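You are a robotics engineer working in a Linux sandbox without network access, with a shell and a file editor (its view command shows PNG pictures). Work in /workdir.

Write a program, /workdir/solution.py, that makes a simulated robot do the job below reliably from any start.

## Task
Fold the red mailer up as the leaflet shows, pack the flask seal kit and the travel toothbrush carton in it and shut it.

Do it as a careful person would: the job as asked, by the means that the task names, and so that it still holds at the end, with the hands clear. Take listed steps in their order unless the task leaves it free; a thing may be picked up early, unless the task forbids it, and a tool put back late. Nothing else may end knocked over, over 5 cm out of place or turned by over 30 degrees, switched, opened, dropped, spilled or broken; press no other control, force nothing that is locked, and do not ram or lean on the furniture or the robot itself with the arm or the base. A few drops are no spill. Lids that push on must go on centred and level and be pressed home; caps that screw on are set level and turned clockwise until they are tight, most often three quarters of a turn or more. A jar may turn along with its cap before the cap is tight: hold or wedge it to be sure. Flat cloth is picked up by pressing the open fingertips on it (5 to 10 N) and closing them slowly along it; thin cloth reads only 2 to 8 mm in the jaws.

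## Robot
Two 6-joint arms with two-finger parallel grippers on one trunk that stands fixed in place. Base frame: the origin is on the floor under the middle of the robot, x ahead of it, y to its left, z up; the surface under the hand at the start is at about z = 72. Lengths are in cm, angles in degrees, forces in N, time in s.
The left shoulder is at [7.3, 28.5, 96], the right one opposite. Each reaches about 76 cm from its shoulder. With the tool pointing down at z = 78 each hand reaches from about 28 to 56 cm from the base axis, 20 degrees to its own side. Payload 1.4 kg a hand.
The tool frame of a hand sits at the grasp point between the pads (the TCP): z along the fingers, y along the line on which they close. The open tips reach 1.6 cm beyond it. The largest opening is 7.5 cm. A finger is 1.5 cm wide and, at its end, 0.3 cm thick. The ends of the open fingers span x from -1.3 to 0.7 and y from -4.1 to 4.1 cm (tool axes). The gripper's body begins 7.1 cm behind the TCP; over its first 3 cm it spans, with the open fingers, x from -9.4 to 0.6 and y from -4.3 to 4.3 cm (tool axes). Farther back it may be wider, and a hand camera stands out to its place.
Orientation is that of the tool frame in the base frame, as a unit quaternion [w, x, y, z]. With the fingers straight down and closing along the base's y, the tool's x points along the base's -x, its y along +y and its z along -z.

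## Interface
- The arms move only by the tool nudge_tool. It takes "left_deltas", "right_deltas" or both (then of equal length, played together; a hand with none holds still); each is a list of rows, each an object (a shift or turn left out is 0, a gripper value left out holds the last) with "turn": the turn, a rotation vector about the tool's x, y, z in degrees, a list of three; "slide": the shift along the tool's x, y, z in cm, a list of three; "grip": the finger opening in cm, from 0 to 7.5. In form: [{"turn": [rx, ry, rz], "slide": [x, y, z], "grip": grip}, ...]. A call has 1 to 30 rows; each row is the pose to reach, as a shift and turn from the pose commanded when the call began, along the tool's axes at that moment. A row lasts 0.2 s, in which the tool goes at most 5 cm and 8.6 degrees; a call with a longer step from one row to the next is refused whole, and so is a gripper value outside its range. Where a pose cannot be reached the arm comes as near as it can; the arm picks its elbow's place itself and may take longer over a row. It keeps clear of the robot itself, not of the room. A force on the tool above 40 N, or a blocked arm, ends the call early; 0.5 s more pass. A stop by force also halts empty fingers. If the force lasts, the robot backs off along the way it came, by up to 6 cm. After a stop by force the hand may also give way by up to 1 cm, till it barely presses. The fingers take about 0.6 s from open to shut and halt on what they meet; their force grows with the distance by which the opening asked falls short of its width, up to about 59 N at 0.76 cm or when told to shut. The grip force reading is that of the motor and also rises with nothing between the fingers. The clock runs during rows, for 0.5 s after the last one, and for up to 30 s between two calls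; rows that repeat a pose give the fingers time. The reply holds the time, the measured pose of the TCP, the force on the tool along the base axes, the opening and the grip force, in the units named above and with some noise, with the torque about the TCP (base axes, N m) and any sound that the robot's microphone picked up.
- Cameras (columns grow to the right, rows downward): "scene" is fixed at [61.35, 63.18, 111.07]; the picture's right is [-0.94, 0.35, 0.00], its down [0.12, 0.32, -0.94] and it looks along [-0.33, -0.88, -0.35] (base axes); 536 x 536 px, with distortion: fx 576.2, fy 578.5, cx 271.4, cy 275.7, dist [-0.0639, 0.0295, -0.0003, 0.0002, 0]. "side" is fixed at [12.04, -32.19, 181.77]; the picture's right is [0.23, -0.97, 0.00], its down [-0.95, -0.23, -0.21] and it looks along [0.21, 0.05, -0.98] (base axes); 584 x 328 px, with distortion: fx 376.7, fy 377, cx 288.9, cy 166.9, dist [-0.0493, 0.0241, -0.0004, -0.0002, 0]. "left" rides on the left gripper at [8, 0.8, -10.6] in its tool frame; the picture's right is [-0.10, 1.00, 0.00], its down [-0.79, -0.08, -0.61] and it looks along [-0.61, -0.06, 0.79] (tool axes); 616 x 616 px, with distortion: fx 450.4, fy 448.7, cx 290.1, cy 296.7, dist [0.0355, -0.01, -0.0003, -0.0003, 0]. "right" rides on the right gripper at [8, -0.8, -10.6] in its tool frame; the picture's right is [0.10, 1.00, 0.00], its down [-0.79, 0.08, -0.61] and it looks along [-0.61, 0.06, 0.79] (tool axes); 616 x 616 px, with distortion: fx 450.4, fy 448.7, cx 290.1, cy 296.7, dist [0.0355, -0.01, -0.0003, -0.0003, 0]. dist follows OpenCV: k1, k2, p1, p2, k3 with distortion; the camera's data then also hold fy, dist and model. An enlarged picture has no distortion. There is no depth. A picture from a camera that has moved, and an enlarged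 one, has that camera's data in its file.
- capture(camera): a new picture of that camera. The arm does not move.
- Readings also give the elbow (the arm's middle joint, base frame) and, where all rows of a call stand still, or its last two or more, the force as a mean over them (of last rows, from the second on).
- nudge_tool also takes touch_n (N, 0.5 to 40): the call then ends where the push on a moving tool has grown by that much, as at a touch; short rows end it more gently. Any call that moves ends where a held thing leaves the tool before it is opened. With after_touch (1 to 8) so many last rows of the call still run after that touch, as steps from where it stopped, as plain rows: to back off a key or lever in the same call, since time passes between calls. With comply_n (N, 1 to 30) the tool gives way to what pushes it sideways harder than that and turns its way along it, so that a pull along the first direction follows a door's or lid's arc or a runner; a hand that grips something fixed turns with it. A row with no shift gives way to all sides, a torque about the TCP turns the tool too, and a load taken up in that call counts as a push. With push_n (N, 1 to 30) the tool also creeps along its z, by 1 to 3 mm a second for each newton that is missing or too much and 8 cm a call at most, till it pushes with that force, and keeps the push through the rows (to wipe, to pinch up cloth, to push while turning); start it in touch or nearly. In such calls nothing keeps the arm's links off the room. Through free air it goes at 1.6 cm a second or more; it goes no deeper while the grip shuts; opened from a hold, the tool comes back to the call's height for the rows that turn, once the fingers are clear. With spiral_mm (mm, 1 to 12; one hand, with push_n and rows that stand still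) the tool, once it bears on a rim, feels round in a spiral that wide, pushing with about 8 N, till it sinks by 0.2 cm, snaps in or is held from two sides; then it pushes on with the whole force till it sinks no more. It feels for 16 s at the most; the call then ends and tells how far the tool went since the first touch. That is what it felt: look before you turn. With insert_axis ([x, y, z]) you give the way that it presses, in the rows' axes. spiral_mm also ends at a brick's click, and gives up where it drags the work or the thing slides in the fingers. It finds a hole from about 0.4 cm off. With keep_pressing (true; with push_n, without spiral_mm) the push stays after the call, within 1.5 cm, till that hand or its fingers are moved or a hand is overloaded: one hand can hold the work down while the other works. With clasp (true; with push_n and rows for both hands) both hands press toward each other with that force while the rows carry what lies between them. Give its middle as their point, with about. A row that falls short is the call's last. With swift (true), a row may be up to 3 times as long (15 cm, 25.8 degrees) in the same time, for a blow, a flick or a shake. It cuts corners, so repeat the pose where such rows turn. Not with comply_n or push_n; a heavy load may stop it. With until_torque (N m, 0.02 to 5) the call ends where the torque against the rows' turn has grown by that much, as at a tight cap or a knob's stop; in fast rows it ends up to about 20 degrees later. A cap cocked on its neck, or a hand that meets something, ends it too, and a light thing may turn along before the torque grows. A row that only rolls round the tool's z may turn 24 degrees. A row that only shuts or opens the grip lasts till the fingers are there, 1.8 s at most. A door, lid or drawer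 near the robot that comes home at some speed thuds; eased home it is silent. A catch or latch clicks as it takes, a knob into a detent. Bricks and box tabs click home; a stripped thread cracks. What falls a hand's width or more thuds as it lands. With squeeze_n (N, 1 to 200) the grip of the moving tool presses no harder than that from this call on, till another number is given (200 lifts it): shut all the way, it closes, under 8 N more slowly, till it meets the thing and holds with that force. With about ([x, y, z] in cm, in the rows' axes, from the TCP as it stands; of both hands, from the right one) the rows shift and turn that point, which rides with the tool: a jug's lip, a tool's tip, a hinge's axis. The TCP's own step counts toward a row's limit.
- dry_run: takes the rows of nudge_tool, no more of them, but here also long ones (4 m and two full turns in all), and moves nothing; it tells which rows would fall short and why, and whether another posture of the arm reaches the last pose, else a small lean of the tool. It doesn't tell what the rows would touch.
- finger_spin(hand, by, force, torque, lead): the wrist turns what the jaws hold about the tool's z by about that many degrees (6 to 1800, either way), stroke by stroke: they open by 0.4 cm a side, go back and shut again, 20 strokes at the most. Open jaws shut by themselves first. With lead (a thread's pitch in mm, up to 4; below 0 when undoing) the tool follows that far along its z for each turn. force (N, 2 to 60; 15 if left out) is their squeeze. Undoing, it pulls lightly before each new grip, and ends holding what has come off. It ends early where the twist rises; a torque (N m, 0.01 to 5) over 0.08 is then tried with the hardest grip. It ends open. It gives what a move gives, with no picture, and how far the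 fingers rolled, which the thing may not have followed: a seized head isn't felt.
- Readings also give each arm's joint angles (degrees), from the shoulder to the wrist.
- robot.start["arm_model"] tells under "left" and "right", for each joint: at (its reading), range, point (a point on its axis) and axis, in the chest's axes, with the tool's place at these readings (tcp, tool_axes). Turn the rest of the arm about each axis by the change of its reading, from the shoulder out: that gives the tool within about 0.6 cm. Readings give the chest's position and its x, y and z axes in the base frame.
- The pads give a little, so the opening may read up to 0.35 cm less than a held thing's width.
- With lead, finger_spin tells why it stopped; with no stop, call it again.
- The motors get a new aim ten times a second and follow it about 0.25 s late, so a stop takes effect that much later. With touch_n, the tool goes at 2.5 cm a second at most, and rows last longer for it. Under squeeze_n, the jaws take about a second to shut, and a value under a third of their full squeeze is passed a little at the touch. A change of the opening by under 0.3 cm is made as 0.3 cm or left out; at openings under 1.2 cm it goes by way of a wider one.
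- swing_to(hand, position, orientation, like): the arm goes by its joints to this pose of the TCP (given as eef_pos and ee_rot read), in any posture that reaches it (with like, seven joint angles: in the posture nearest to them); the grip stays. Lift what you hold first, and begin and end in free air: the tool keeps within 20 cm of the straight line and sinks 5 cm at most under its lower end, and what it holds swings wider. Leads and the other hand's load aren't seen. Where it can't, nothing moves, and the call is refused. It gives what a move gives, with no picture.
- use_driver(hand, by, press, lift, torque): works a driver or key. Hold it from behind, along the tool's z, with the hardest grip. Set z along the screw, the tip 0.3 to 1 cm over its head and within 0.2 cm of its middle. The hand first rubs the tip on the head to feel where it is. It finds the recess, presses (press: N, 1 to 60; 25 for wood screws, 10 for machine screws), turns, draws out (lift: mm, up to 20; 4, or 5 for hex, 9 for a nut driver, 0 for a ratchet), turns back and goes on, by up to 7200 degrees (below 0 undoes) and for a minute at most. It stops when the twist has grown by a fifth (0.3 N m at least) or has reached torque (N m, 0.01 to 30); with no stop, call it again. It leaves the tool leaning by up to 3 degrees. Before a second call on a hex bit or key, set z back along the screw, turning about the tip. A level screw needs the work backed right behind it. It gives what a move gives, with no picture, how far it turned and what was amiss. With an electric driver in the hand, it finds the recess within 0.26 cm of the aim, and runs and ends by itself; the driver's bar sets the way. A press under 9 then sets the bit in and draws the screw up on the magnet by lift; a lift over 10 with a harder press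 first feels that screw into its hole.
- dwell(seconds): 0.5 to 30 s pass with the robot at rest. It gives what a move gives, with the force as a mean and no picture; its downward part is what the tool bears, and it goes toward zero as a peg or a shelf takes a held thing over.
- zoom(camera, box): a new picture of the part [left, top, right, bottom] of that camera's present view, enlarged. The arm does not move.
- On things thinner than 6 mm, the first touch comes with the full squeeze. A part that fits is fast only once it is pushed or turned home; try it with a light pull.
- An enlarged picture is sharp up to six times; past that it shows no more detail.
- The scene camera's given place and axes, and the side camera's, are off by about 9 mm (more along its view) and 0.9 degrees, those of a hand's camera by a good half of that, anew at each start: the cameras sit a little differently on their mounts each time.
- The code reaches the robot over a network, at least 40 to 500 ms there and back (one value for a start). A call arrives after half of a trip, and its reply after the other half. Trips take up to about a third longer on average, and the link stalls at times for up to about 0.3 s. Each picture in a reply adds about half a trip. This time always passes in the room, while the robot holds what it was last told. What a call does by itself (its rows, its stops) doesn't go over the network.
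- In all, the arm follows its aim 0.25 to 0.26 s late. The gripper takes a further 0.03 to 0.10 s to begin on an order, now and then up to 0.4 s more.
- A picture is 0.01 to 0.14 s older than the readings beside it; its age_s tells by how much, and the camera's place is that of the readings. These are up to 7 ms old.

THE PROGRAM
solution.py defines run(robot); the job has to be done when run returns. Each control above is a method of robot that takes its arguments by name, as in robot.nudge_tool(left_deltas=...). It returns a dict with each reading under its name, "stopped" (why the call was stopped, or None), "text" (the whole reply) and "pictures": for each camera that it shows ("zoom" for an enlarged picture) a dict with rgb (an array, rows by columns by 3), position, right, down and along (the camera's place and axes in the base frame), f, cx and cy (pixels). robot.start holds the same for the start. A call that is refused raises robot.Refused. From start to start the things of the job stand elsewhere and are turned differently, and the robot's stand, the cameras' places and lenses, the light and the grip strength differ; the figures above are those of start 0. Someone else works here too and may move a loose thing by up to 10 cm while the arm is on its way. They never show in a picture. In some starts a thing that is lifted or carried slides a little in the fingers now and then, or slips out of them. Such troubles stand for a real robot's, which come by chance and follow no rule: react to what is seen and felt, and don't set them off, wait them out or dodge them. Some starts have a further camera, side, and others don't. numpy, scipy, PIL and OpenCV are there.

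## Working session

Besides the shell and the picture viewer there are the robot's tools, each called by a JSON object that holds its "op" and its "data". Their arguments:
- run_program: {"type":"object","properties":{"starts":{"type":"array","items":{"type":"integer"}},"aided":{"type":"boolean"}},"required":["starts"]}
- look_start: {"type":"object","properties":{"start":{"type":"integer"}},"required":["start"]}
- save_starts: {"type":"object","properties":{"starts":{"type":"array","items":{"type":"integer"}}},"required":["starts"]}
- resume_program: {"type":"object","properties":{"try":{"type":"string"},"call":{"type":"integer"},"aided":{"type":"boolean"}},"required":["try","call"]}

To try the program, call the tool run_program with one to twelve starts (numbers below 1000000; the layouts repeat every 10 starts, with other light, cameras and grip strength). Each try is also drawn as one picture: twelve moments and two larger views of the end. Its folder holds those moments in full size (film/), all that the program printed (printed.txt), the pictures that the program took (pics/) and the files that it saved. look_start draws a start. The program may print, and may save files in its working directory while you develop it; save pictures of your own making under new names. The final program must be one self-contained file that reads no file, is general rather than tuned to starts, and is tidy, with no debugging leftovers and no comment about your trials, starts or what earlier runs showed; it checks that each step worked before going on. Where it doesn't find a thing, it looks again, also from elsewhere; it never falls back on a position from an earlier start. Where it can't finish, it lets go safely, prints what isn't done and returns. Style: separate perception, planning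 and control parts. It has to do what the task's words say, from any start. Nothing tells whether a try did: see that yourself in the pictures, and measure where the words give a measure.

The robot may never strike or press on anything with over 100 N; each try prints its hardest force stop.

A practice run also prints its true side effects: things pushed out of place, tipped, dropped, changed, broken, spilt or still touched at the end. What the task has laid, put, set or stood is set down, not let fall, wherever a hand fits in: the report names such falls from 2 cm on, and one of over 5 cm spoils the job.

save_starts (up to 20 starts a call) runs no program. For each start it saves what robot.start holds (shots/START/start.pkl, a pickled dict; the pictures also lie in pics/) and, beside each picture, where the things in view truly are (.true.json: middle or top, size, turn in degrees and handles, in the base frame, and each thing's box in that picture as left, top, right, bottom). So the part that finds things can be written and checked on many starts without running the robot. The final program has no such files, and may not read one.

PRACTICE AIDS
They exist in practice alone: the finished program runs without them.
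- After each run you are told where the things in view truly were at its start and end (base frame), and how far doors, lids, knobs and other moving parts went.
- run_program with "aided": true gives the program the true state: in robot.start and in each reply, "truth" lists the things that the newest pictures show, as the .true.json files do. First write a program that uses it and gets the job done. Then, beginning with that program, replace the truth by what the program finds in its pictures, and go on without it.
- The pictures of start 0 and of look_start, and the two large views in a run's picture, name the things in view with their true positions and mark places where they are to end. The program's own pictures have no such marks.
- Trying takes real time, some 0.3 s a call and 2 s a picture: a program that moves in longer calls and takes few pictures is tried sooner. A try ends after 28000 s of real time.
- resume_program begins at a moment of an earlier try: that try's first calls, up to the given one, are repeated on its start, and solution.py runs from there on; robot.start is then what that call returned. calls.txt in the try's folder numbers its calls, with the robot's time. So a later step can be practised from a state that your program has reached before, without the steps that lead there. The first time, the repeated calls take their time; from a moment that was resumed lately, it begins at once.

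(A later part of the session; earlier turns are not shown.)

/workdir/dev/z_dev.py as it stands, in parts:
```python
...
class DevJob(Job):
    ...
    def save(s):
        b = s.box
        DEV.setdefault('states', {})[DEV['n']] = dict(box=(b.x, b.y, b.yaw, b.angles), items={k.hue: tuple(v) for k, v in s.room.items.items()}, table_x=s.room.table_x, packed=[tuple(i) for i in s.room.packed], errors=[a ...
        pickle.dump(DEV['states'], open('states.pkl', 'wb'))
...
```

```bash
cd /workdir; cat src/f_rig.py; ls runs | tail -30; grep -n "_loosen" -A22 runs/062_start4/solution.py | head -60; grep -n "^def scoop" -A12 runs/062_start4/solution.py; grep -n "^def pry" -A22 runs/062_start4/solution.py;  grep -n "^def hold_down" -A16 runs/062_start4/solution.py
```

```text
# ===========================================================================
# Control
# ===========================================================================

class Rig:
    """Plays true poses on the two soft arms."""

    ROW_TIME = 0.2

    def __init__(self, robot, room):
        self.robot, self.room = robot, room
        self.left, self.right = Arm('left', robot.start), Arm('right', robot.start)
        self.arms = (self.left, self.right)
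        self.adrift = set(self.arms)
        self.clicks = 0

    def other(self, arm):
        return self.left if arm is self.right else self.right

    def on_side(self, side):
        return self.right if side > 0 else self.left

    def call(self, control, **arguments):
        try:
            reply = getattr(self.robot, control)(**arguments)
        except self.robot.Refused as refusal:
            raise Trouble('%s was refused: %s' % (control, refusal))
        if 'left_eef_pos' in reply:
            for arm in self.arms:
                arm.read(reply)
        self.clicks += 'click' in str(reply.get('heard'))
        return reply

    def wait(self, seconds):
        self.call('dwell', seconds=seconds)

    def picture(self, camera):
        return Picture(self.call('capture', camera=camera)['pictures'][camera], self.arms, camera)

    def _rows(self, paths, speed, turn):
        """The steps of each arm, cut into rows that the arms play together."""
        rows = {arm: [Step(arm.aim, None, arm.push)] for arm in paths}
        for steps in zip(*paths.values()):
            legs, count = {}, 1
            for arm, step in zip(paths, steps):
                last = rows[arm][-1]
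                step = step if isinstance(step, Step) else Step(step)
                step = step._replace(push=last.push if step.push is None else np.asarray(step.push, float))
                distance, angle = gap(last.pose, step.pose)
                count = max(count, distance / speed / self.ROW_TIME, angle / turn / self.ROW_TIME,
                            np.linalg.norm(step.push - last.push) / 2.5)
                legs[arm] = last, step
            count = math.ceil(count - 1e-6)
            for arm, (last, step) in legs.items():
                rows[arm] += [Step(blend(last.pose, step.pose, s, arm.point), step.grip,
                                   last.push + s * (step.push - last.push)) for s in np.arange(1, count + 1) / count]
        return {arm: steps[1:] for arm, steps in rows.items()}

    def _send(self, rows, options):
        """One call; returns the reply. Any stop makes the robot forget what both arms were told."""
        arguments, orders = dict(options), {}
        for arm, steps in rows.items():
            deltas = arguments[arm.name + '_deltas'] = []
            for step in steps:
                orders[arm] = step, arm.order(step.pose, step.push)
                D = inv(arm.sent) @ orders[arm][1]
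                deltas.append({'slide': D[:3, 3].tolist(), 'turn': rotvec(D[:3, :3]).tolist()})
                if step.grip is not None:
                    deltas[-1]['grip'] = arm.grip = float(np.clip(step.grip, 0, FULL_OPEN))
        reply = self.call('nudge_tool', **arguments)
        for arm, (step, order) in orders.items():
            arm.sent, arm.aim, arm.push = order, step.pose, step.push
        return reply['stopped'] or ('out of reach' if 'out of reach' in reply['text'] else None)

    def play(self, paths, speed=12.0, turn=30.0, hold=0, slips=2, **options):
        """Lead one or both arms through their steps; card may slip in the fingers, any other stop is trouble."""
        rows = {arm: steps + steps[-1:] * hold for arm, steps in self._rows(paths, speed, turn).items()}
        for first in range(0, len(rows[next(iter(rows))]), 30):
            stop = self._send({arm: steps[first:first + 30] for arm, steps in rows.items()}, options)
            if not stop:
                continue
            waiting = {arm: [Step(arm.aim, None, arm.push)] for arm in self.arms if arm not in rows}
            for arm in self.arms:
                arm.forget_aim()
                self.adrift.add(arm)
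            row = re.search(r'row (\d+).*left the tool', stop)
            if not (row and slips):
                raise Trouble('the move ended early: %s' % stop)
            if waiting:
                self.play(waiting, slips=0)
            rest = {arm: steps[first + int(row.group(1)) - 1:] for arm, steps in rows.items()}
            return self.play(rest, speed, turn, 1, slips - 1, **options)

    def move(self, arm, *steps, **options):
        self.play({arm: steps}, **options)

    def relax(self, arm):
        """Stop pushing. This has to come before the fingers open, or the hand would fly on."""
        self.move(arm, Step(arm.aim, None, (0, 0, 0)), hold=2)

    def pinch(self, arm, squeeze):
        """Shut the fingers with that force, until they have come to rest."""
        self.move(arm, Step(arm.aim, 0.0), hold=4, squeeze_n=squeeze)
        for _ in range(6):
            before = arm.opening
            self.wait(0.5)
            if before - arm.opening < 0.05:
                break

    def release(self, arm, opening):
        self.relax(arm)
        self.move(arm, Step(arm.aim, opening), hold=2, squeeze_n=200)

    def settle(self, arm, T, tolerance=0.1, tries=3):
        """Bring the working point to its place in T; returns how far the aim had to lead it."""
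        lead = np.zeros(3)
        self.move(arm, T, hold=1)
        for _ in range(tries):
            miss = apply(T, arm.point) - apply(arm.pose, arm.point)
            if np.linalg.norm(miss) < tolerance:
                break
            lead += 0.8 * miss
            self.move(arm, shifted(T, lead), hold=1)
        return lead

    def track(self, arm, steps, lead=(0, 0, 0), limit=2.5, tolerance=0.3, **options):
        """Go through the steps one by one, leading the aim by what the working point has been falling short."""
        lead = np.array(lead, float)
        for step in steps:
            for _ in range(3):
                self.move(arm, step._replace(pose=shifted(step.pose, lead)), hold=1, **options)
                miss = apply(step.pose, arm.point) - apply(arm.pose, arm.point)
                lead += 0.7 * miss
                lead *= limit / max(limit, np.linalg.norm(lead))
                if np.linalg.norm(miss) < tolerance:
                    break
        return lead

    def _anchor(self, arm):
        """Tell the arm an absolute pose, so that what it was last told is known again."""
        order = arm.order(arm.aim, arm.push)
        x, y, z, w = Rotation.from_matrix(order[:3, :3]).as_quat()
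        self.call('swing_to', hand=arm.name, position=order[:3, 3].tolist(), orientation=[w, x, y, z],
                  like=np.insert(arm.q, 2, 0).tolist())
        arm.sent = order
        self.adrift.discard(arm)

    def go(self, arm, goal, grip=None, speed=18.0, hold=0):
        """Take the hand to a pose through free air; the fingers shut at the outset, and open once there is room."""
        if arm.margin(goal) < 0:
            raise Trouble('a pose is out of the %s arm\'s reach' % arm.name)
        way = plan_transit(self.room, arm, self.other(arm), goal, arm.opening)
        grips = [grip] * len(way)
        if grip is not None and grip > arm.opening + 0.3:
            tight = np.flatnonzero(self.room.clearance(arm, np.array([arm.aim] + way), grip)[:-1] < 1)
            wait = tight[-1] + 1 if len(tight) else 0
            way, grips, hold = way + [goal], ([None] * wait + grips + [grip])[:len(way) + 1], max(hold, 2)
        self.move(arm, *[Step(T, g, (0, 0, 0)) for T, g in zip(way, grips)], speed=speed, turn=36.0, hold=hold)
        if arm in self.adrift:
            self._anchor(arm)

    def park(self, arm):
        """Take a hand out of the other's way."""
        goal = placed(hand(0, 0, 180), TIP, (32, arm.side * 34, 90))
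        if gap(arm.aim, goal)[0] > 1:
            self.go(arm, goal)
056_start4
057_start4
058_start4
059_start4
060_start4
061_start4
062_start4
063_start0
063_start4
063_start9
064_start4
065_start4
066_start4
067_start4
068_start4
069_start4
070_start4
071_start4
072_start4
073_start4
074_start4
075_start4
076_start4
077_start4
078_start4
079_start0
079_start1
079_start3
079_start8
079_start9
1680:    def _loosen(self, attempt):
1681-        """Give both creases enough of a set for a fingertip to get under the front wall and under the lid."""
1682-        rig, worker, holder = self.rig, self.rig.left, self.rig.right
1683-        flank = Flank(self.box, 1)
1684-        front = Crease(flank, (2.7, -5.15), (0, -1), 0)
1685-        hold_down(rig, holder, flank, (10, 30, 0), (0, 8.5, CARD))
1686-        pry(rig, worker, Crease(flank, (0, 5.15), (0, -1), 0), 15.8, 44 + 6 * attempt)
1687-        self.expect(base=10, back=10)
1688-        scoop(rig, worker, front, 6.3, 0.2)
1689-        let_go(rig, holder)
1690-        hold_down(rig, holder, flank, (10, 35, 0), (2.7, 1.0, CARD))
1691-        self.expect(front=25)
1692-        sweep(rig, worker, front, 15, 58, 5.2, (50, 45))
1693-        let_go(rig, holder)
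1694-
1695-    def _raise_back(self, attempt):
1696-        rig, worker, holder = self.rig, self.rig.right, self.rig.left
1697-
1698-        def back():
1699-            return Crease(Flank(self.box, 1), (0, 5.15), (0, 1), 0)
1700-
1701-        worker.point = TIP
1702-        rig.go(worker, back().rest(55, 26, 2), 0.0)
--
1734:        self.until(lambda: bent('back') > 4 and bent('front') > 12, self._loosen, base=8, back=8, front=12)
1735-        self.until(lambda: bent('back') > 70, self._raise_back, base=2, back=10, back_earL=6, back_earR=6)
1736-        self.until(lambda: bent('front') > 70, self._raise_front, front=10, front_earL=4, front_earR=4)
1737-
1738-    # --- leaflet 3: ears ---
1739-
1740-    def _fold_ear(self, side, wall, attempt):
1741-        rig, worker, holder = self.rig, self.rig.on_side(side), self.rig.on_side(-side)
1742-        rig.park(worker)
1743-        hold_down(rig, holder, Flank(self.box, -side), (25, -25, -90), (3, 0.2 if wall == 'back' else -1.7, CARD))
1744-        box = self.eyes.glance()
1745-        flank = Flank(box, side)
1746-        ear = wall + '_ear' + flank.letter
1747-        start = min(box.angles[ear] - 5 * attempt, 60)
1748-
1749-        def at(angle, force, off):
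1750-            leaning = np.interp(angle, (95, 140), (86, 66)) if force else box.angles[wall]
1751-            leaning = np.interp(angle - start, (0, 15), (box.angles[wall], leaning))
1752-            return pushing(box.bent(**{ear: angle, wall: leaning}), ear, (12.7 * side, 9.3 if wall == 'back' else -9.3),
1753-                           flank.axes(*between(angle, EAR_POSTURES[wall])), force, off)
1754-
1755-        fold_in(rig, worker, flank, at, start, 146 if wall == 'back' else 137, 2.4)
1756-        self.expect(**{ear: 83, wall: 65})
1486:def scoop(rig, arm, crease, lever, height):
1487-    """Slide the shut fingers under a panel's raised edge."""
1488-    arm.point = TIP
1489-    rig.go(arm, crease.rest(50, lever + 2.2, 2), 0.0)
1490-    lead = rig.settle(arm, crease.rest(50, lever + 1, 0.5), 0.2, 1)
1491-    rig.move(arm, *[shifted(crease.rest(50, r, height), lead) for r in (lever, lever - 1.5)], speed=5, hold=1)
1492-
1493-
1494-def sweep(rig, arm, crease, start, top, radius, leans, wait=0):
1495-    """Bend a wall from behind, well past where it is to stay, and let it spring back."""
1496-    def at(angle, force):
1497-        return Step(crease.behind(np.interp(angle, (45, 110), leans), angle, radius), None,
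1498-                    force * crease.radial(angle + 90))
1468:def pry(rig, arm, crease, lever, top):
1469-    """Push on an edge that lies flat, toward a crease, and lift it by friction so that the crease takes a set."""
1470-    opening, force = 2.5, 10.0
1471-    arm.point = crease.pad(opening)
1472-
1473-    def at(angle, radius):
1474-        return crease.rest(9, radius * cosd(angle), radius * sind(angle), opening)
1475-
1476-    rig.go(arm, shifted(at(0, lever + 1.8), 2.5 * UP), opening)
1477-    lead = rig.settle(arm, shifted(at(0, lever + 1.6), 0.6 * UP), 0.15, 2)
1478-    rig.move(arm, Step(shifted(at(0, lever + 1.5), lead), None, -2 * UP),
1479-             Step(at(0, lever), None, -force * crease.out - 2 * UP), hold=2, speed=4)
1480-    rig.move(arm, *[Step(at(a, lever), None, 1.5 * crease.radial(a + 90) - force * crease.radial(a))
1481-                    for a in np.linspace(0, top, 16)[1:]], speed=4.5, hold=1)
1482-    reached, _ = crease.polar(apply(arm.pose, arm.point))
1483-    rig.move(arm, Step(at(reached, lever + 2.2), None, (0, 0, 0)), speed=5)
1484-
1485-
1486-def scoop(rig, arm, crease, lever, height):
1487-    """Slide the shut fingers under a panel's raised edge."""
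1488-    arm.point = TIP
1489-    rig.go(arm, crease.rest(50, lever + 2.2, 2), 0.0)
1490-    lead = rig.settle(arm, crease.rest(50, lever + 1, 0.5), 0.2, 1)
1424:def hold_down(rig, arm, flank, posture, place, force=20.0):
1425-    """Press the mailer to the table with the shut fingers."""
1426-    T = flank.rest(posture, place)
1427-    arm.point = TIP
1428-    rig.go(arm, shifted(T, 2.5 * UP), 0.0)
1429-    lead = rig.settle(arm, shifted(T, 0.6 * UP), 0.15, 2)
1430-    rig.move(arm, Step(shifted(T, lead), None, -force * UP), hold=1)
1431-
1432-
1433-def let_go(rig, arm, way=0.5):
1434-    """Stop pressing, lift the fingers, and draw them back."""
1435-    up = shifted(arm.aim, 2 * UP)
1436-    rig.move(arm, Step(arm.aim, None, (0, 0, 0)), up, shifted(up, -way * up[:3, 2]))
1437-
1438-
1439-def grip_card(rig, arm, T, squeeze):
1440-    """Take a panel by its faces."""
```

```bash
cd /workdir; cat src/z_dev.py 2>/dev/null || cat dev/z_dev.py; cat dev/mk dev/lg dev/lv; dev/lg 79 1 | tail -60
```

```text
# ---- development harness: logs truth beside the estimates, and saves what each look had
import pickle, time, traceback, sys
def log(*a):
    s = ' '.join(str(np.round(x, 2).tolist()) if isinstance(x, (np.ndarray, float, tuple)) else str(x) for x in a)
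    with open('log.txt', 'a') as f: f.write(s + '\n')
NAMES = {'front wall':'front','back wall':'back','lid':'lid','tuck flap':'flap'}
for _s,_l in (('left','L'),('right','R')):
    for _a,_b in (('front ear','front_ear'),('back ear','back_ear'),('outer wall','outer'),('wall top','top'),('inner wall','inner'),('lid wing','wing')): NAMES[_s+' '+_a]=_b+_l
def short(n): return n.replace('front_ear','fe').replace('back_ear','be').replace('outer','o').replace('inner','i').replace('top','t').replace('wing','w')
def where(): return ' '.join('%s:%d' % (f.name, f.lineno) for f in traceback.extract_tb(sys.exc_info()[2])[-4:])
def caller(): return next((f.name for f in traceback.extract_stack()[::-1] if f.name.startswith('_') and f.name not in ('_track_mailer', '_send', '_anchor', '_run_code', '_run_module_as_main', '_mailer_view')), '')
DEV = dict(n=0, base=0, truth={}, fresh={}, looks=[], gauge=np.eye(4), t=0)
class DevRig(Rig):
    def call(s, control, **kw):
        DEV['n'] += 1
        r = Rig.call(s, control, **kw); DEV['t'] = r.get('t', DEV['t'])
        if control in ('capture', 'zoom'):
            fresh = {t['name']: t for t in r.get('truth') or []}; DEV['truth'].update(fresh); DEV['last'] = fresh
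        for l in r['text'].split('\n'):
            if l and not l.startswith(('t:','left_','right_','chest','taken')) and 'joints allow' not in l and 'times; it has' not in l and 'stops so far' not in l and not l.startswith('stopped in'): log('>>', DEV['n'], caller(), l[:200])
        if r.get('stopped'): log('stopped', r['stopped'][:200])
        return r
    def picture(s, camera):
        p = Rig.picture(s, camera); p.truth = DEV['last']
        p.record = dict(camera=camera, n=DEV['n'], truth=p.truth, arms=[(a.name, a.errors.values, a.pose, a.opening) for a in s.arms])
        return p
    def play(s, paths, *args, **kw):
        Rig.play(s, paths, *args, **kw)
        g = arms_gap(*[a.balls(a.aim, a.opening) for a in s.arms])
        if g < 1.5: log('   !! arms gap', float(g), caller())
        if DEV.get('verbose') and s.room.mailer is not None and 'go' not in [f.name for f in traceback.extract_stack()[-4:]]:
            B = s.room.mailer.pose
            for a in paths: log('     ', DEV['n'], a.name[0], 'at', np.round(apply(inv(B) @ a.pose, a.point), 1), 'aim', np.round(apply(inv(B) @ a.aim, a.point), 1), 'F', np.round(a.force @ B[:3, :3]).astype(int), 'o', a.opening)
            if SPY and 'settle' not in [f.name for f in traceback.extract_stack()[-4:]]:
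                seen = {}
                for c in SPY.split(): s.call('capture', camera=c); seen.update(DEV['last'])
                P, ang, tilt = true_state(seen); old = DEV.setdefault('spied', {})
                new = {k: a for k, a in ang.items() if abs(a - old.get(k, 0)) > 1.6}; old.update(new); D = inv(B) @ P if P is not None else np.eye(4)
                log('          true', '(%.1f %.1f %.0f)' % (D[0, 3], D[1, 3], bearing(D[0, 0], D[1, 0])), 'tilt%d' % tilt if tilt else '', ' '.join('%s=%.0f' % (short(k), a) for k, a in sorted(new.items())))
def true_state(seen):
    ang = {NAMES.get(n[11:], n): t['now'] for n, t in seen.items() if 'now' in t and n.startswith('red mailer')}
    t = seen.get('red mailer')
    return (None if t is None else DEV['gauge'] @ on_table(*t['centre'][:2], t['yaw'])), ang, (t or {}).get('tilt')
class DevLookout(Lookout):
    def survey(s):
        Lookout.survey(s)
        t = DEV['truth'].get('red mailer'); b = s.room.mailer
        if t: DEV['gauge'] = b.pose @ inv(on_table(*t['centre'][:2], t['yaw'])); log('blank', DEV['cal'], b.x, b.y, b.yaw, 'true', t['centre'], t['yaw'])
        pass
    def item(s, article):
        it = Lookout.item(s, article); t = DEV['truth'].get(article.name)
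        if t: log('#%d' % DEV['n'], article.hue, it.pose[:2, 3], 'err', it.pose[:2, 3] - apply(DEV['gauge'], t['centre'])[:2], '%.0f' % (wrap(2 * (bearing(*it.pose[:2, 0]) - t['yaw'] - bearing(*DEV['gauge'][:2, 0]))) / 2), it.size)
        return it
    def still_there(s, arm, article):
        r = Lookout.still_there(s, arm, article)
        if not r: log('   NOT still there', DEV['n'])
        return r
_track_mailer = track_mailer
def track_mailer(e, pictures, doubts):
    box, v = _track_mailer(e, pictures, doubts)
    seen = {}
    for p in pictures: seen.update(p.truth)
    P, ang, tilt = true_state(seen); txt = ''
    if P is not None:
        D = inv(P) @ box.pose; txt = 'err(%.1f %.1f %.0f)%s' % (D[0, 3], D[1, 3], bearing(D[0, 0], D[1, 0]), ' tilt%d' % tilt if tilt else '')
    show = [k for k in PANELS if k in ang and (k in doubts or abs(box.angles[k] - ang[k]) > 3.5)]
    log('#%d' % DEV['n'], caller(), 'box %.1f %.1f %.0f' % (box.x, box.y, box.yaw), txt, '' if v.sound else 'BAD', ' '.join('%s=%.0f/%.0f' % (short(k), box.angles[k], ang[k]) for k in show))
    DEV['looks'].append(dict(pictures=[p.record for p in pictures], expected=(e.x, e.y, e.yaw, e.angles), doubts=doubts, gauge=DEV['gauge'], got=(box.x, box.y, box.yaw, box.angles), caller=caller()))
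    pickle.dump(DEV['looks'], open('looks.pkl', 'wb'))
    return box, v
_calibrate = calibrate
def calibrate(arms, sightings, box):
    r = _calibrate(arms, sightings, box); DEV.setdefault('cal', []).append((len(sightings), round(float(r[2].max()), 1))); return r
class DevJob(Job):
    def until(s, done, action, tries=3, **doubts):
        def logged(attempt):
            name = getattr(action, 'func', action).__name__; s.save()
            log('==', name, [getattr(a, 'hue', a) for a in getattr(action, 'args', ())], attempt, 'call', DEV['n'], 't', DEV['t'])
            DEV['verbose'] = name in VERBOSE
            DEV['actions'] = DEV.get('actions', 0) + 1
            if DEV['actions'] > ACTIONS: raise StopIteration
            try: action(attempt)
            except Trouble as e: log('TROUBLE', e, where()); raise
            finally: DEV['verbose'] = False
        Job.until(s, done, logged, tries, **doubts)
    def save(s):
        b = s.box
        DEV.setdefault('states', {})[DEV['n']] = dict(box=(b.x, b.y, b.yaw, b.angles), items={k.hue: tuple(v) for k, v in s.room.items.items()}, table_x=s.room.table_x, packed=[tuple(i) for i in s.room.packed], errors=[a.errors.values for a in s.rig.arms], gauge=DEV['gauge'])
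        pickle.dump(DEV['states'], open('states.pkl', 'wb'))
def run(robot):
    first = 0
    if RESUME:
        folder, call, first = RESUME
        import glob
        st = pickle.load(open(glob.glob('/workdir/runs/%s/**/start.pkl' % folder, recursive=True)[0], 'rb'))
        states = pickle.load(open(glob.glob('/workdir/runs/%s/**/states.pkl' % folder, recursive=True)[0], 'rb'))
        S = states[min(k for k in states if k >= call)]
        now = robot.start; robot.start = st
    job = DevJob(robot, DevRig, DevLookout)
    pickle.dump({k: v for k, v in robot.start.items()}, open('start.pkl', 'wb'))
    if RESUME:
        DEV['n'] = call; DEV['gauge'] = S['gauge']; job.room.mailer = Mailer(*S['box']); job.room.table_x = S['table_x']; job.room.packed = [Item(*i) for i in S['packed']]
        job.room.items = {a: Item(*S['items'][a.hue]) for a in (KIT, CARTON) if a.hue in S['items']}
        for a, v in zip(job.rig.arms, S['errors']): a.errors = Errors(a.kin, v); a.read(now); a.forget_aim()
    for name, step in job.steps()[first:LAST]:
        try: step()
        except StopIteration: break
        except Trouble as e:
            log('FAILED', name, e, where()); back_off(job.rig); return
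    job.save(); log('DONE call', DEV['n'], 't', DEV['t'])
#!/bin/bash
# dev/mk "RESUME=None; LAST=9; VERBOSE=()"
cd /workdir; (cat src/[a-j]_*.py dev/z_dev.py; echo "RESUME=None; LAST=9; VERBOSE=(); SPY=None; ACTIONS=999"; echo "$1") > solution.py; python3 -m py_compile solution.py
#!/bin/bash
# dev/lg run [start] : the logs of a run
for d in /workdir/runs/$(printf %03d $1)_start${2:-*}; do [ -f $d/log.txt ] && { echo "--- $(basename $d)"; sed 's/front_ear/fe/g; s/back_ear/be/g' $d/log.txt | cut -c1-220; }; done
#!/bin/bash
/workdir/dev/lg $@ | sed 's/^ *//; s/aim \[[^]]*\] //' | awk '/^true/{printf "   %s",$0; next}{printf "\n%s",$0}' | cut -c1-190
--- 079_start1
blank [(22, 1.2), (22, 1.2), (22, 1.2)] 44.13 -8.4 -167.45 true [44.7, -8.7, 72.1] -168.0
#56 green [46.99, 17.47] err [0.21, -0.06] -1 [7.5, 5.2, 1.8]
#73 purple [41.21, -52.99] err [-0.35, -0.17] 0 [12.5, 3.2, 1.8]
#77  box 44.1 -8.3 -167 err(0.1 -0.1 -0)  
== _drag [] 0 call 77 t 192.9
#89  box 43.5 8.8 179 err(-0.1 -0.0 -1)  
== _loosen [] 0 call 89 t 227.2
#119  box 43.5 8.9 179 err(-0.0 0.0 0) tilt9  front=-0/0 back=9/9
== _loosen [] 1 call 119 t 294.0
#148  box 43.4 9.1 179 err(-0.0 -0.1 -1) tilt16  front=0/1 back=16/16
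== _loosen [] 2 call 148 t 370.0
#180  box 43.4 9.1 179 err(-0.1 0.0 0)  front=0/1 back=29/28
FAILED raising the front and back walls it would not stay run:2237 raise_walls:1839 until:2216 until:1679
```

```bash
cd /workdir; dev/lg 62 | head -30; dev/mk "RESUME=('079_start1',89,2); LAST=3; VERBOSE=('_loosen',); SPY='scene'; ACTIONS=1"
```

```text
--- 062_start4
sightings 19 misses [0.4, 1.1, 0.6, 0.9, 0.8, 0.6, 0.7, 0.4, 0.9, 1.4, 0.6, 0.7, 0.5, 0.3, 0.9, 0.5, 0.6, 0.9, 1.0]
blank 46.24 5.59 -102.74 true [45.6, 6.1, 72.1] -102.0
cal left [0.12, -1.18, 0.49, -5.55, -1.01, 0.65, 0.25, -0.2, 1.2, -0.03, 0.56, 0.22, 0.0, 0.11, 0.01, 0.51, 0.34, 0.0, 0.17, -0.72, -0.07, -1.42, 0.04, 0.06]
cal right [-0.49, -0.06, -0.06, 2.16, -0.64, -2.28, -0.26, 0.13, 0.38, -0.24, 0.08, 0.02, -0.0, 0.03, 0.11, 0.39, 0.16, -0.0, -0.11, -0.66, -0.31, 1.42, -0.04, -0.27]
#55 green [56.9, 39.73] err [-0.37, 0.18] 1 [7.5, 5.2, 1.8]
#72 purple [53.1, -22.14] err [0.23, -0.04] 3 [12.5, 3.2, 1.8]
#89 _run_code box 46.2 5.6 -103 err(-0.01 -0.02 -0.1) mis0.0 
== _drag [] 0 call 89 t 206.4
#103 _run_code box 44.9 8.9 -175 err(0.03 -0.04 0.6) mis0.0 
== _drag [] 1 call 103 t 255.6
#115 _run_code box 43.4 8.7 178 err(-0.05 -0.05 0.6) mis0.0 
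== _loosen [] 0 call 115 t 288.4
#140 _run_code box 43.4 8.7 178 err(-0.03 -0.10 0.5) tilt9 mis0.0 front=24/24 back=9/9
== _raise_back [] 0 call 140 t 343.9
#146 _raise_back box 43.4 9.2 177 err(0.03 -0.45 -0.7) mis0.0 
>> 151 _raise_back the left forearm leant on something, up to 9 N
>> 152 _raise_back the left forearm leant on something, up to 8 N
>> 153 _raise_back the left forearm leant on something, up to 9 N
#159 _run_code box 43.4 8.8 178 err(-0.04 -0.09 0.5) mis0.0 back=80/80 beR=-4/-1 beL=-2/-1
== _raise_front [] 0 call 159 t 411.7
#167 _raise_front box 44.0 8.0 178 err(-0.64 0.68 0.7) mis8.4 
#181 _run_code box 43.3 8.7 178 err(0.14 0.07 0.7) mis0.0 front=72/81 feR=-2/-1 feL=-1/-1
== _turn [] 0 call 181 t 485.8
#197 _run_code box 41.6 1.9 -105 err(-0.02 0.00 0.3) mis0.5 
== _turn [] 1 call 197 t 524.8
#211 _run_code box 40.8 0.0 -90 err(0.03 -0.05 1.0) mis1.6 
== _fold_ear [1, 'back'] 0 call 211 t 556.6
#220 _fold_ear box 40.8 -0.3 -90 err(0.31 -0.02 0.4) mis22.4 
#233 _run_code box 40.9 -0.1 -90 err(0.06 -0.02 0.8) mis11.6 back=60/61 beR=79/81
```

{"op": "resume_program", "data": {"try": "079_start1", "call": 89, "aided": true}}

```text
start 1: the program ran to its end; ended at 297 s after 43 calls; force stops 0; side effects: none; picture: runs/080_start1/film.png
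truly, at the start (base frame, cm): red mailer middle [44.7, -8.7, 72.1], turned -168.0 degrees; flask seal kit middle [47.6, 17.2, 72.9], turned -114.0 degrees; red mailer inside top [44.8, -9.1, 72.3], turned -168.0 degrees; travel toothbrush carton middle [41.7, -53.1, 72.9], turned -21.0 degrees; red mailer right back ear middle [34.9, -19.2, 72.1], turned to 0.0 degrees (shut 90.0, open 0.0); red mailer right lid wing middle [37.4, -27.1, 72.1], turned to 0.0 degrees (shut 90.0, open 0.0); red mailer right front ear middle [31.5, -3.3, 72.1], turned to -0.0 degrees (shut 90.0, open 0.0); red mailer right wall top middle [28.6, -12.2, 72.1], turned to -0.0 degrees (shut 90.0, open 0.0); red mailer right inner wall middle [25.3, -12.9, 72.1], turned to -0.0 degrees (shut 90.0, open 0.0); red mailer right outer wall middle [32.0, -11.5, 72.1], turned to -0.0 degrees (shut 90.0, open 0.0); red mailer front wall middle [42.9, -0.7, 72.1], turned to 0.0 degrees (shut 90.0, open 0.0); red mailer lid middle [48.2, -24.8, 72.1], turned to -0.0 degrees (shut 90.0, open 0.0); red mailer back wall middle [46.4, -16.9, 72.1], turned to -0.0 degrees (shut 90.0, open 0.0); red mailer tuck flap middle [49.8, -32.4, 72.1], turned to -0.0 degrees (shut 90.0, open 0.0); red mailer left front ear middle [54.4, 1.7, 72.1], turned to -0.0 degrees (shut 90.0, open 0.0); red mailer left lid wing middle [58.9, -22.5, 72.1], turned to 0.0 degrees (shut 90.0, open 0.0)
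truly, at the end (base frame, cm): red mailer middle [44.2, 8.6, 72.9], turned 178.0 degrees; flask seal kit middle [43.0, 41.9, 72.9], turned 180.0 degrees; red mailer inside top [44.2, 8.2, 73.0], turned 178.0 degrees; travel toothbrush carton middle [41.7, -53.1, 72.9], turned -21.0 degrees; red mailer front wall middle [44.4, 16.8, 74.1], turned to 0.4 degrees (shut 90.0, open 0.0); red mailer right front ear middle [32.7, 17.0, 74.1], turned to 0.0 degrees (shut 90.0, open 0.0); red mailer right lid wing middle [32.7, -7.4, 72.2], turned to 0.1 degrees (shut 90.0, open 0.0); red mailer right back ear middle [32.2, 0.9, 72.2], turned to 0.1 degrees (shut 90.0, open 0.0); red mailer lid middle [43.7, -7.8, 72.2], turned to -0.1 degrees (shut 90.0, open 0.0); red mailer back wall middle [43.9, 0.4, 72.2], turned to 8.3 degrees (shut 90.0, open 0.0); red mailer right outer wall middle [31.2, 9.0, 72.9], turned to 0.6 degrees (shut 90.0, open 0.0); red mailer right wall top middle [27.7, 9.1, 73.0], turned to -0.0 degrees (shut 90.0, open 0.0); red mailer left front ear middle [56.2, 16.3, 74.1], turned to 0.1 degrees (shut 90.0, open 0.0); red mailer tuck flap middle [43.5, -15.5, 72.2], turned to 0.0 degrees (shut 90.0, open 0.0); red mailer right inner wall middle [24.3, 9.2, 73.0], turned to -0.0 degrees (shut 90.0, open 0.0); red mailer left lid wing middle [54.7, -8.1, 72.2], turned to 0.0 degrees (shut 90.0, open 0.0)
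truly, parts that move: red mailer right back ear turns from 90 (shut) to 0 (open) degrees: 0 at the start, 0 to 0.1 on the way, 0.1 at the end; red mailer right lid wing turns from 90 (shut) to 0 (open) degrees: 0 at the start, 0 to 0.1 on the way, 0.1 at the end; red mailer right front ear turns from 90 (shut) to 0 (open) degrees: -0 at the start, -0 to -0 on the way, 0 at the end; red mailer right wall top turns from 90 (shut) to 0 (open) degrees: -0 at the start, -0 to -0 on the way, -0 at the end; red mailer right inner wall turns from 90 (shut) to 0 (open) degrees: -0 at the start, -0 to -0 on the way, -0 at the end; red mailer right outer wall turns from 90 (shut) to 0 (open) degrees: -0 at the start, -0 to 1.3 on the way, 0.6 at the end; red mailer front wall turns from 90 (shut) to 0 (open) degrees: 0 at the start, 0 to 0.4 on the way, 0.4 at the end; red mailer lid turns from 90 (shut) to 0 (open) degrees: -0 at the start, -0.1 to 0.3 on the way, -0.1 at the end
```

```bash
cd /workdir; dev/lv 80; ls runs/080_start1/pics | head -30
```

```text
--- 080_start1
== _loosen [] 0 call 89 t 0
94 r at [0.2, 8.6, 0.9] F [1, 2, 2] o 0.0
95 r at [-0.2, 8.4, 1.2] F [3, 1, 0] o 0.0
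96 r at [0.1, 8.5, 1.0] F [-3, -2, 0] o 0.0
97 r at [0.7, 9.0, -0.0] F [3, 2, 24] o 0.0   true (0.1 0.0 1)  
100 l at [0.1, -12.2, 0.3] F [3, -1, 1] o 2.54
101 l at [-0.0, -12.2, 0.6] F [0, 1, -1] o 2.54
102 l at [-0.2, -10.0, 0.0] F [4, -10, 4] o 2.59   true (0.1 0.0 1)  
104 l at [0.7, -3.0, 10.7] F [2, 0, 0] o 2.54   true (0.1 0.0 1) tilt7 back=7
106 l at [0.0, -5.7, 14.3] F [5, -1, -2] o 2.54   true (0.1 0.0 1) tilt7 
109 l at [2.8, -12.6, 0.6] F [0, 0, 0] o 0.0
110 l at [2.8, -10.0, 0.3] F [-1, -1, 0] o 0.0   true (0.1 0.0 1) tilt7 
112 r at [0.4, 8.8, 2.9] F [-5, -4, -1] o 0.0   true (0.1 0.0 1) tilt7 
116 r at [2.6, 1.0, 1.3] F [0, 0, 1] o 0.0
117 r at [2.8, 1.3, 0.9] F [-5, -4, -3] o 0.0
118 r at [2.8, 0.9, 0.9] F [1, 1, 1] o 0.0
119 r at [3.4, 1.5, -0.2] F [0, 1, 22] o 0.0   true (0.1 -0.1 1)  
121 l at [3.1, -6.8, 5.5] F [0, -1, -2] o 0.0   true (0.1 -0.1 1)  
123 l at [2.7, -9.8, 2.3] F [3, 1, 0] o 0.0   true (0.1 -0.1 1)  
125 l at [2.7, -12.9, 3.2] F [6, 2, 2] o 0.0   true (0.1 -0.1 1)  
127 r at [2.8, 0.8, 3.1] F [-3, -1, 0] o 0.0   true (0.0 -0.1 -0) tilt8 back=8
#132  box 43.5 8.9 179 err(-0.1 -0.0 0) tilt8  front=-0/0 back=9/8
== _loosen [] 1 call 132 t 296.7
DONE call 132 t 296.7
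114_right.json
114_right.png
124_scene.json
124_scene.png
129_scene.json
129_scene.png
131_scene.json
131_scene.png
133_scene.json
133_scene.png
137_scene.json
137_scene.png
139_scene.json
139_scene.png
146_scene.json
146_scene.png
148_scene.json
148_scene.png
150_scene.json
150_scene.png
152_scene.json
152_scene.png
154_scene.json
154_scene.png
156_left.json
156_left.png
158_right.json
158_right.png
```

```bash
cd /workdir; python3 - <<'E'
from PIL import Image
import numpy as np
ims=[Image.open('runs/080_start1/pics/%d_scene.png'%n).crop((60,200,480,480)).resize((630,420),Image.LANCZOS) for n in (131,133,137,139,146,148)]
W=Image.new('RGB',(1890,840))
for i,m in enumerate(ims): W.paste(m,(i%3*630,i//3*420))
W.save('/tmp/a.png')
E
```

```text
(no output)
```

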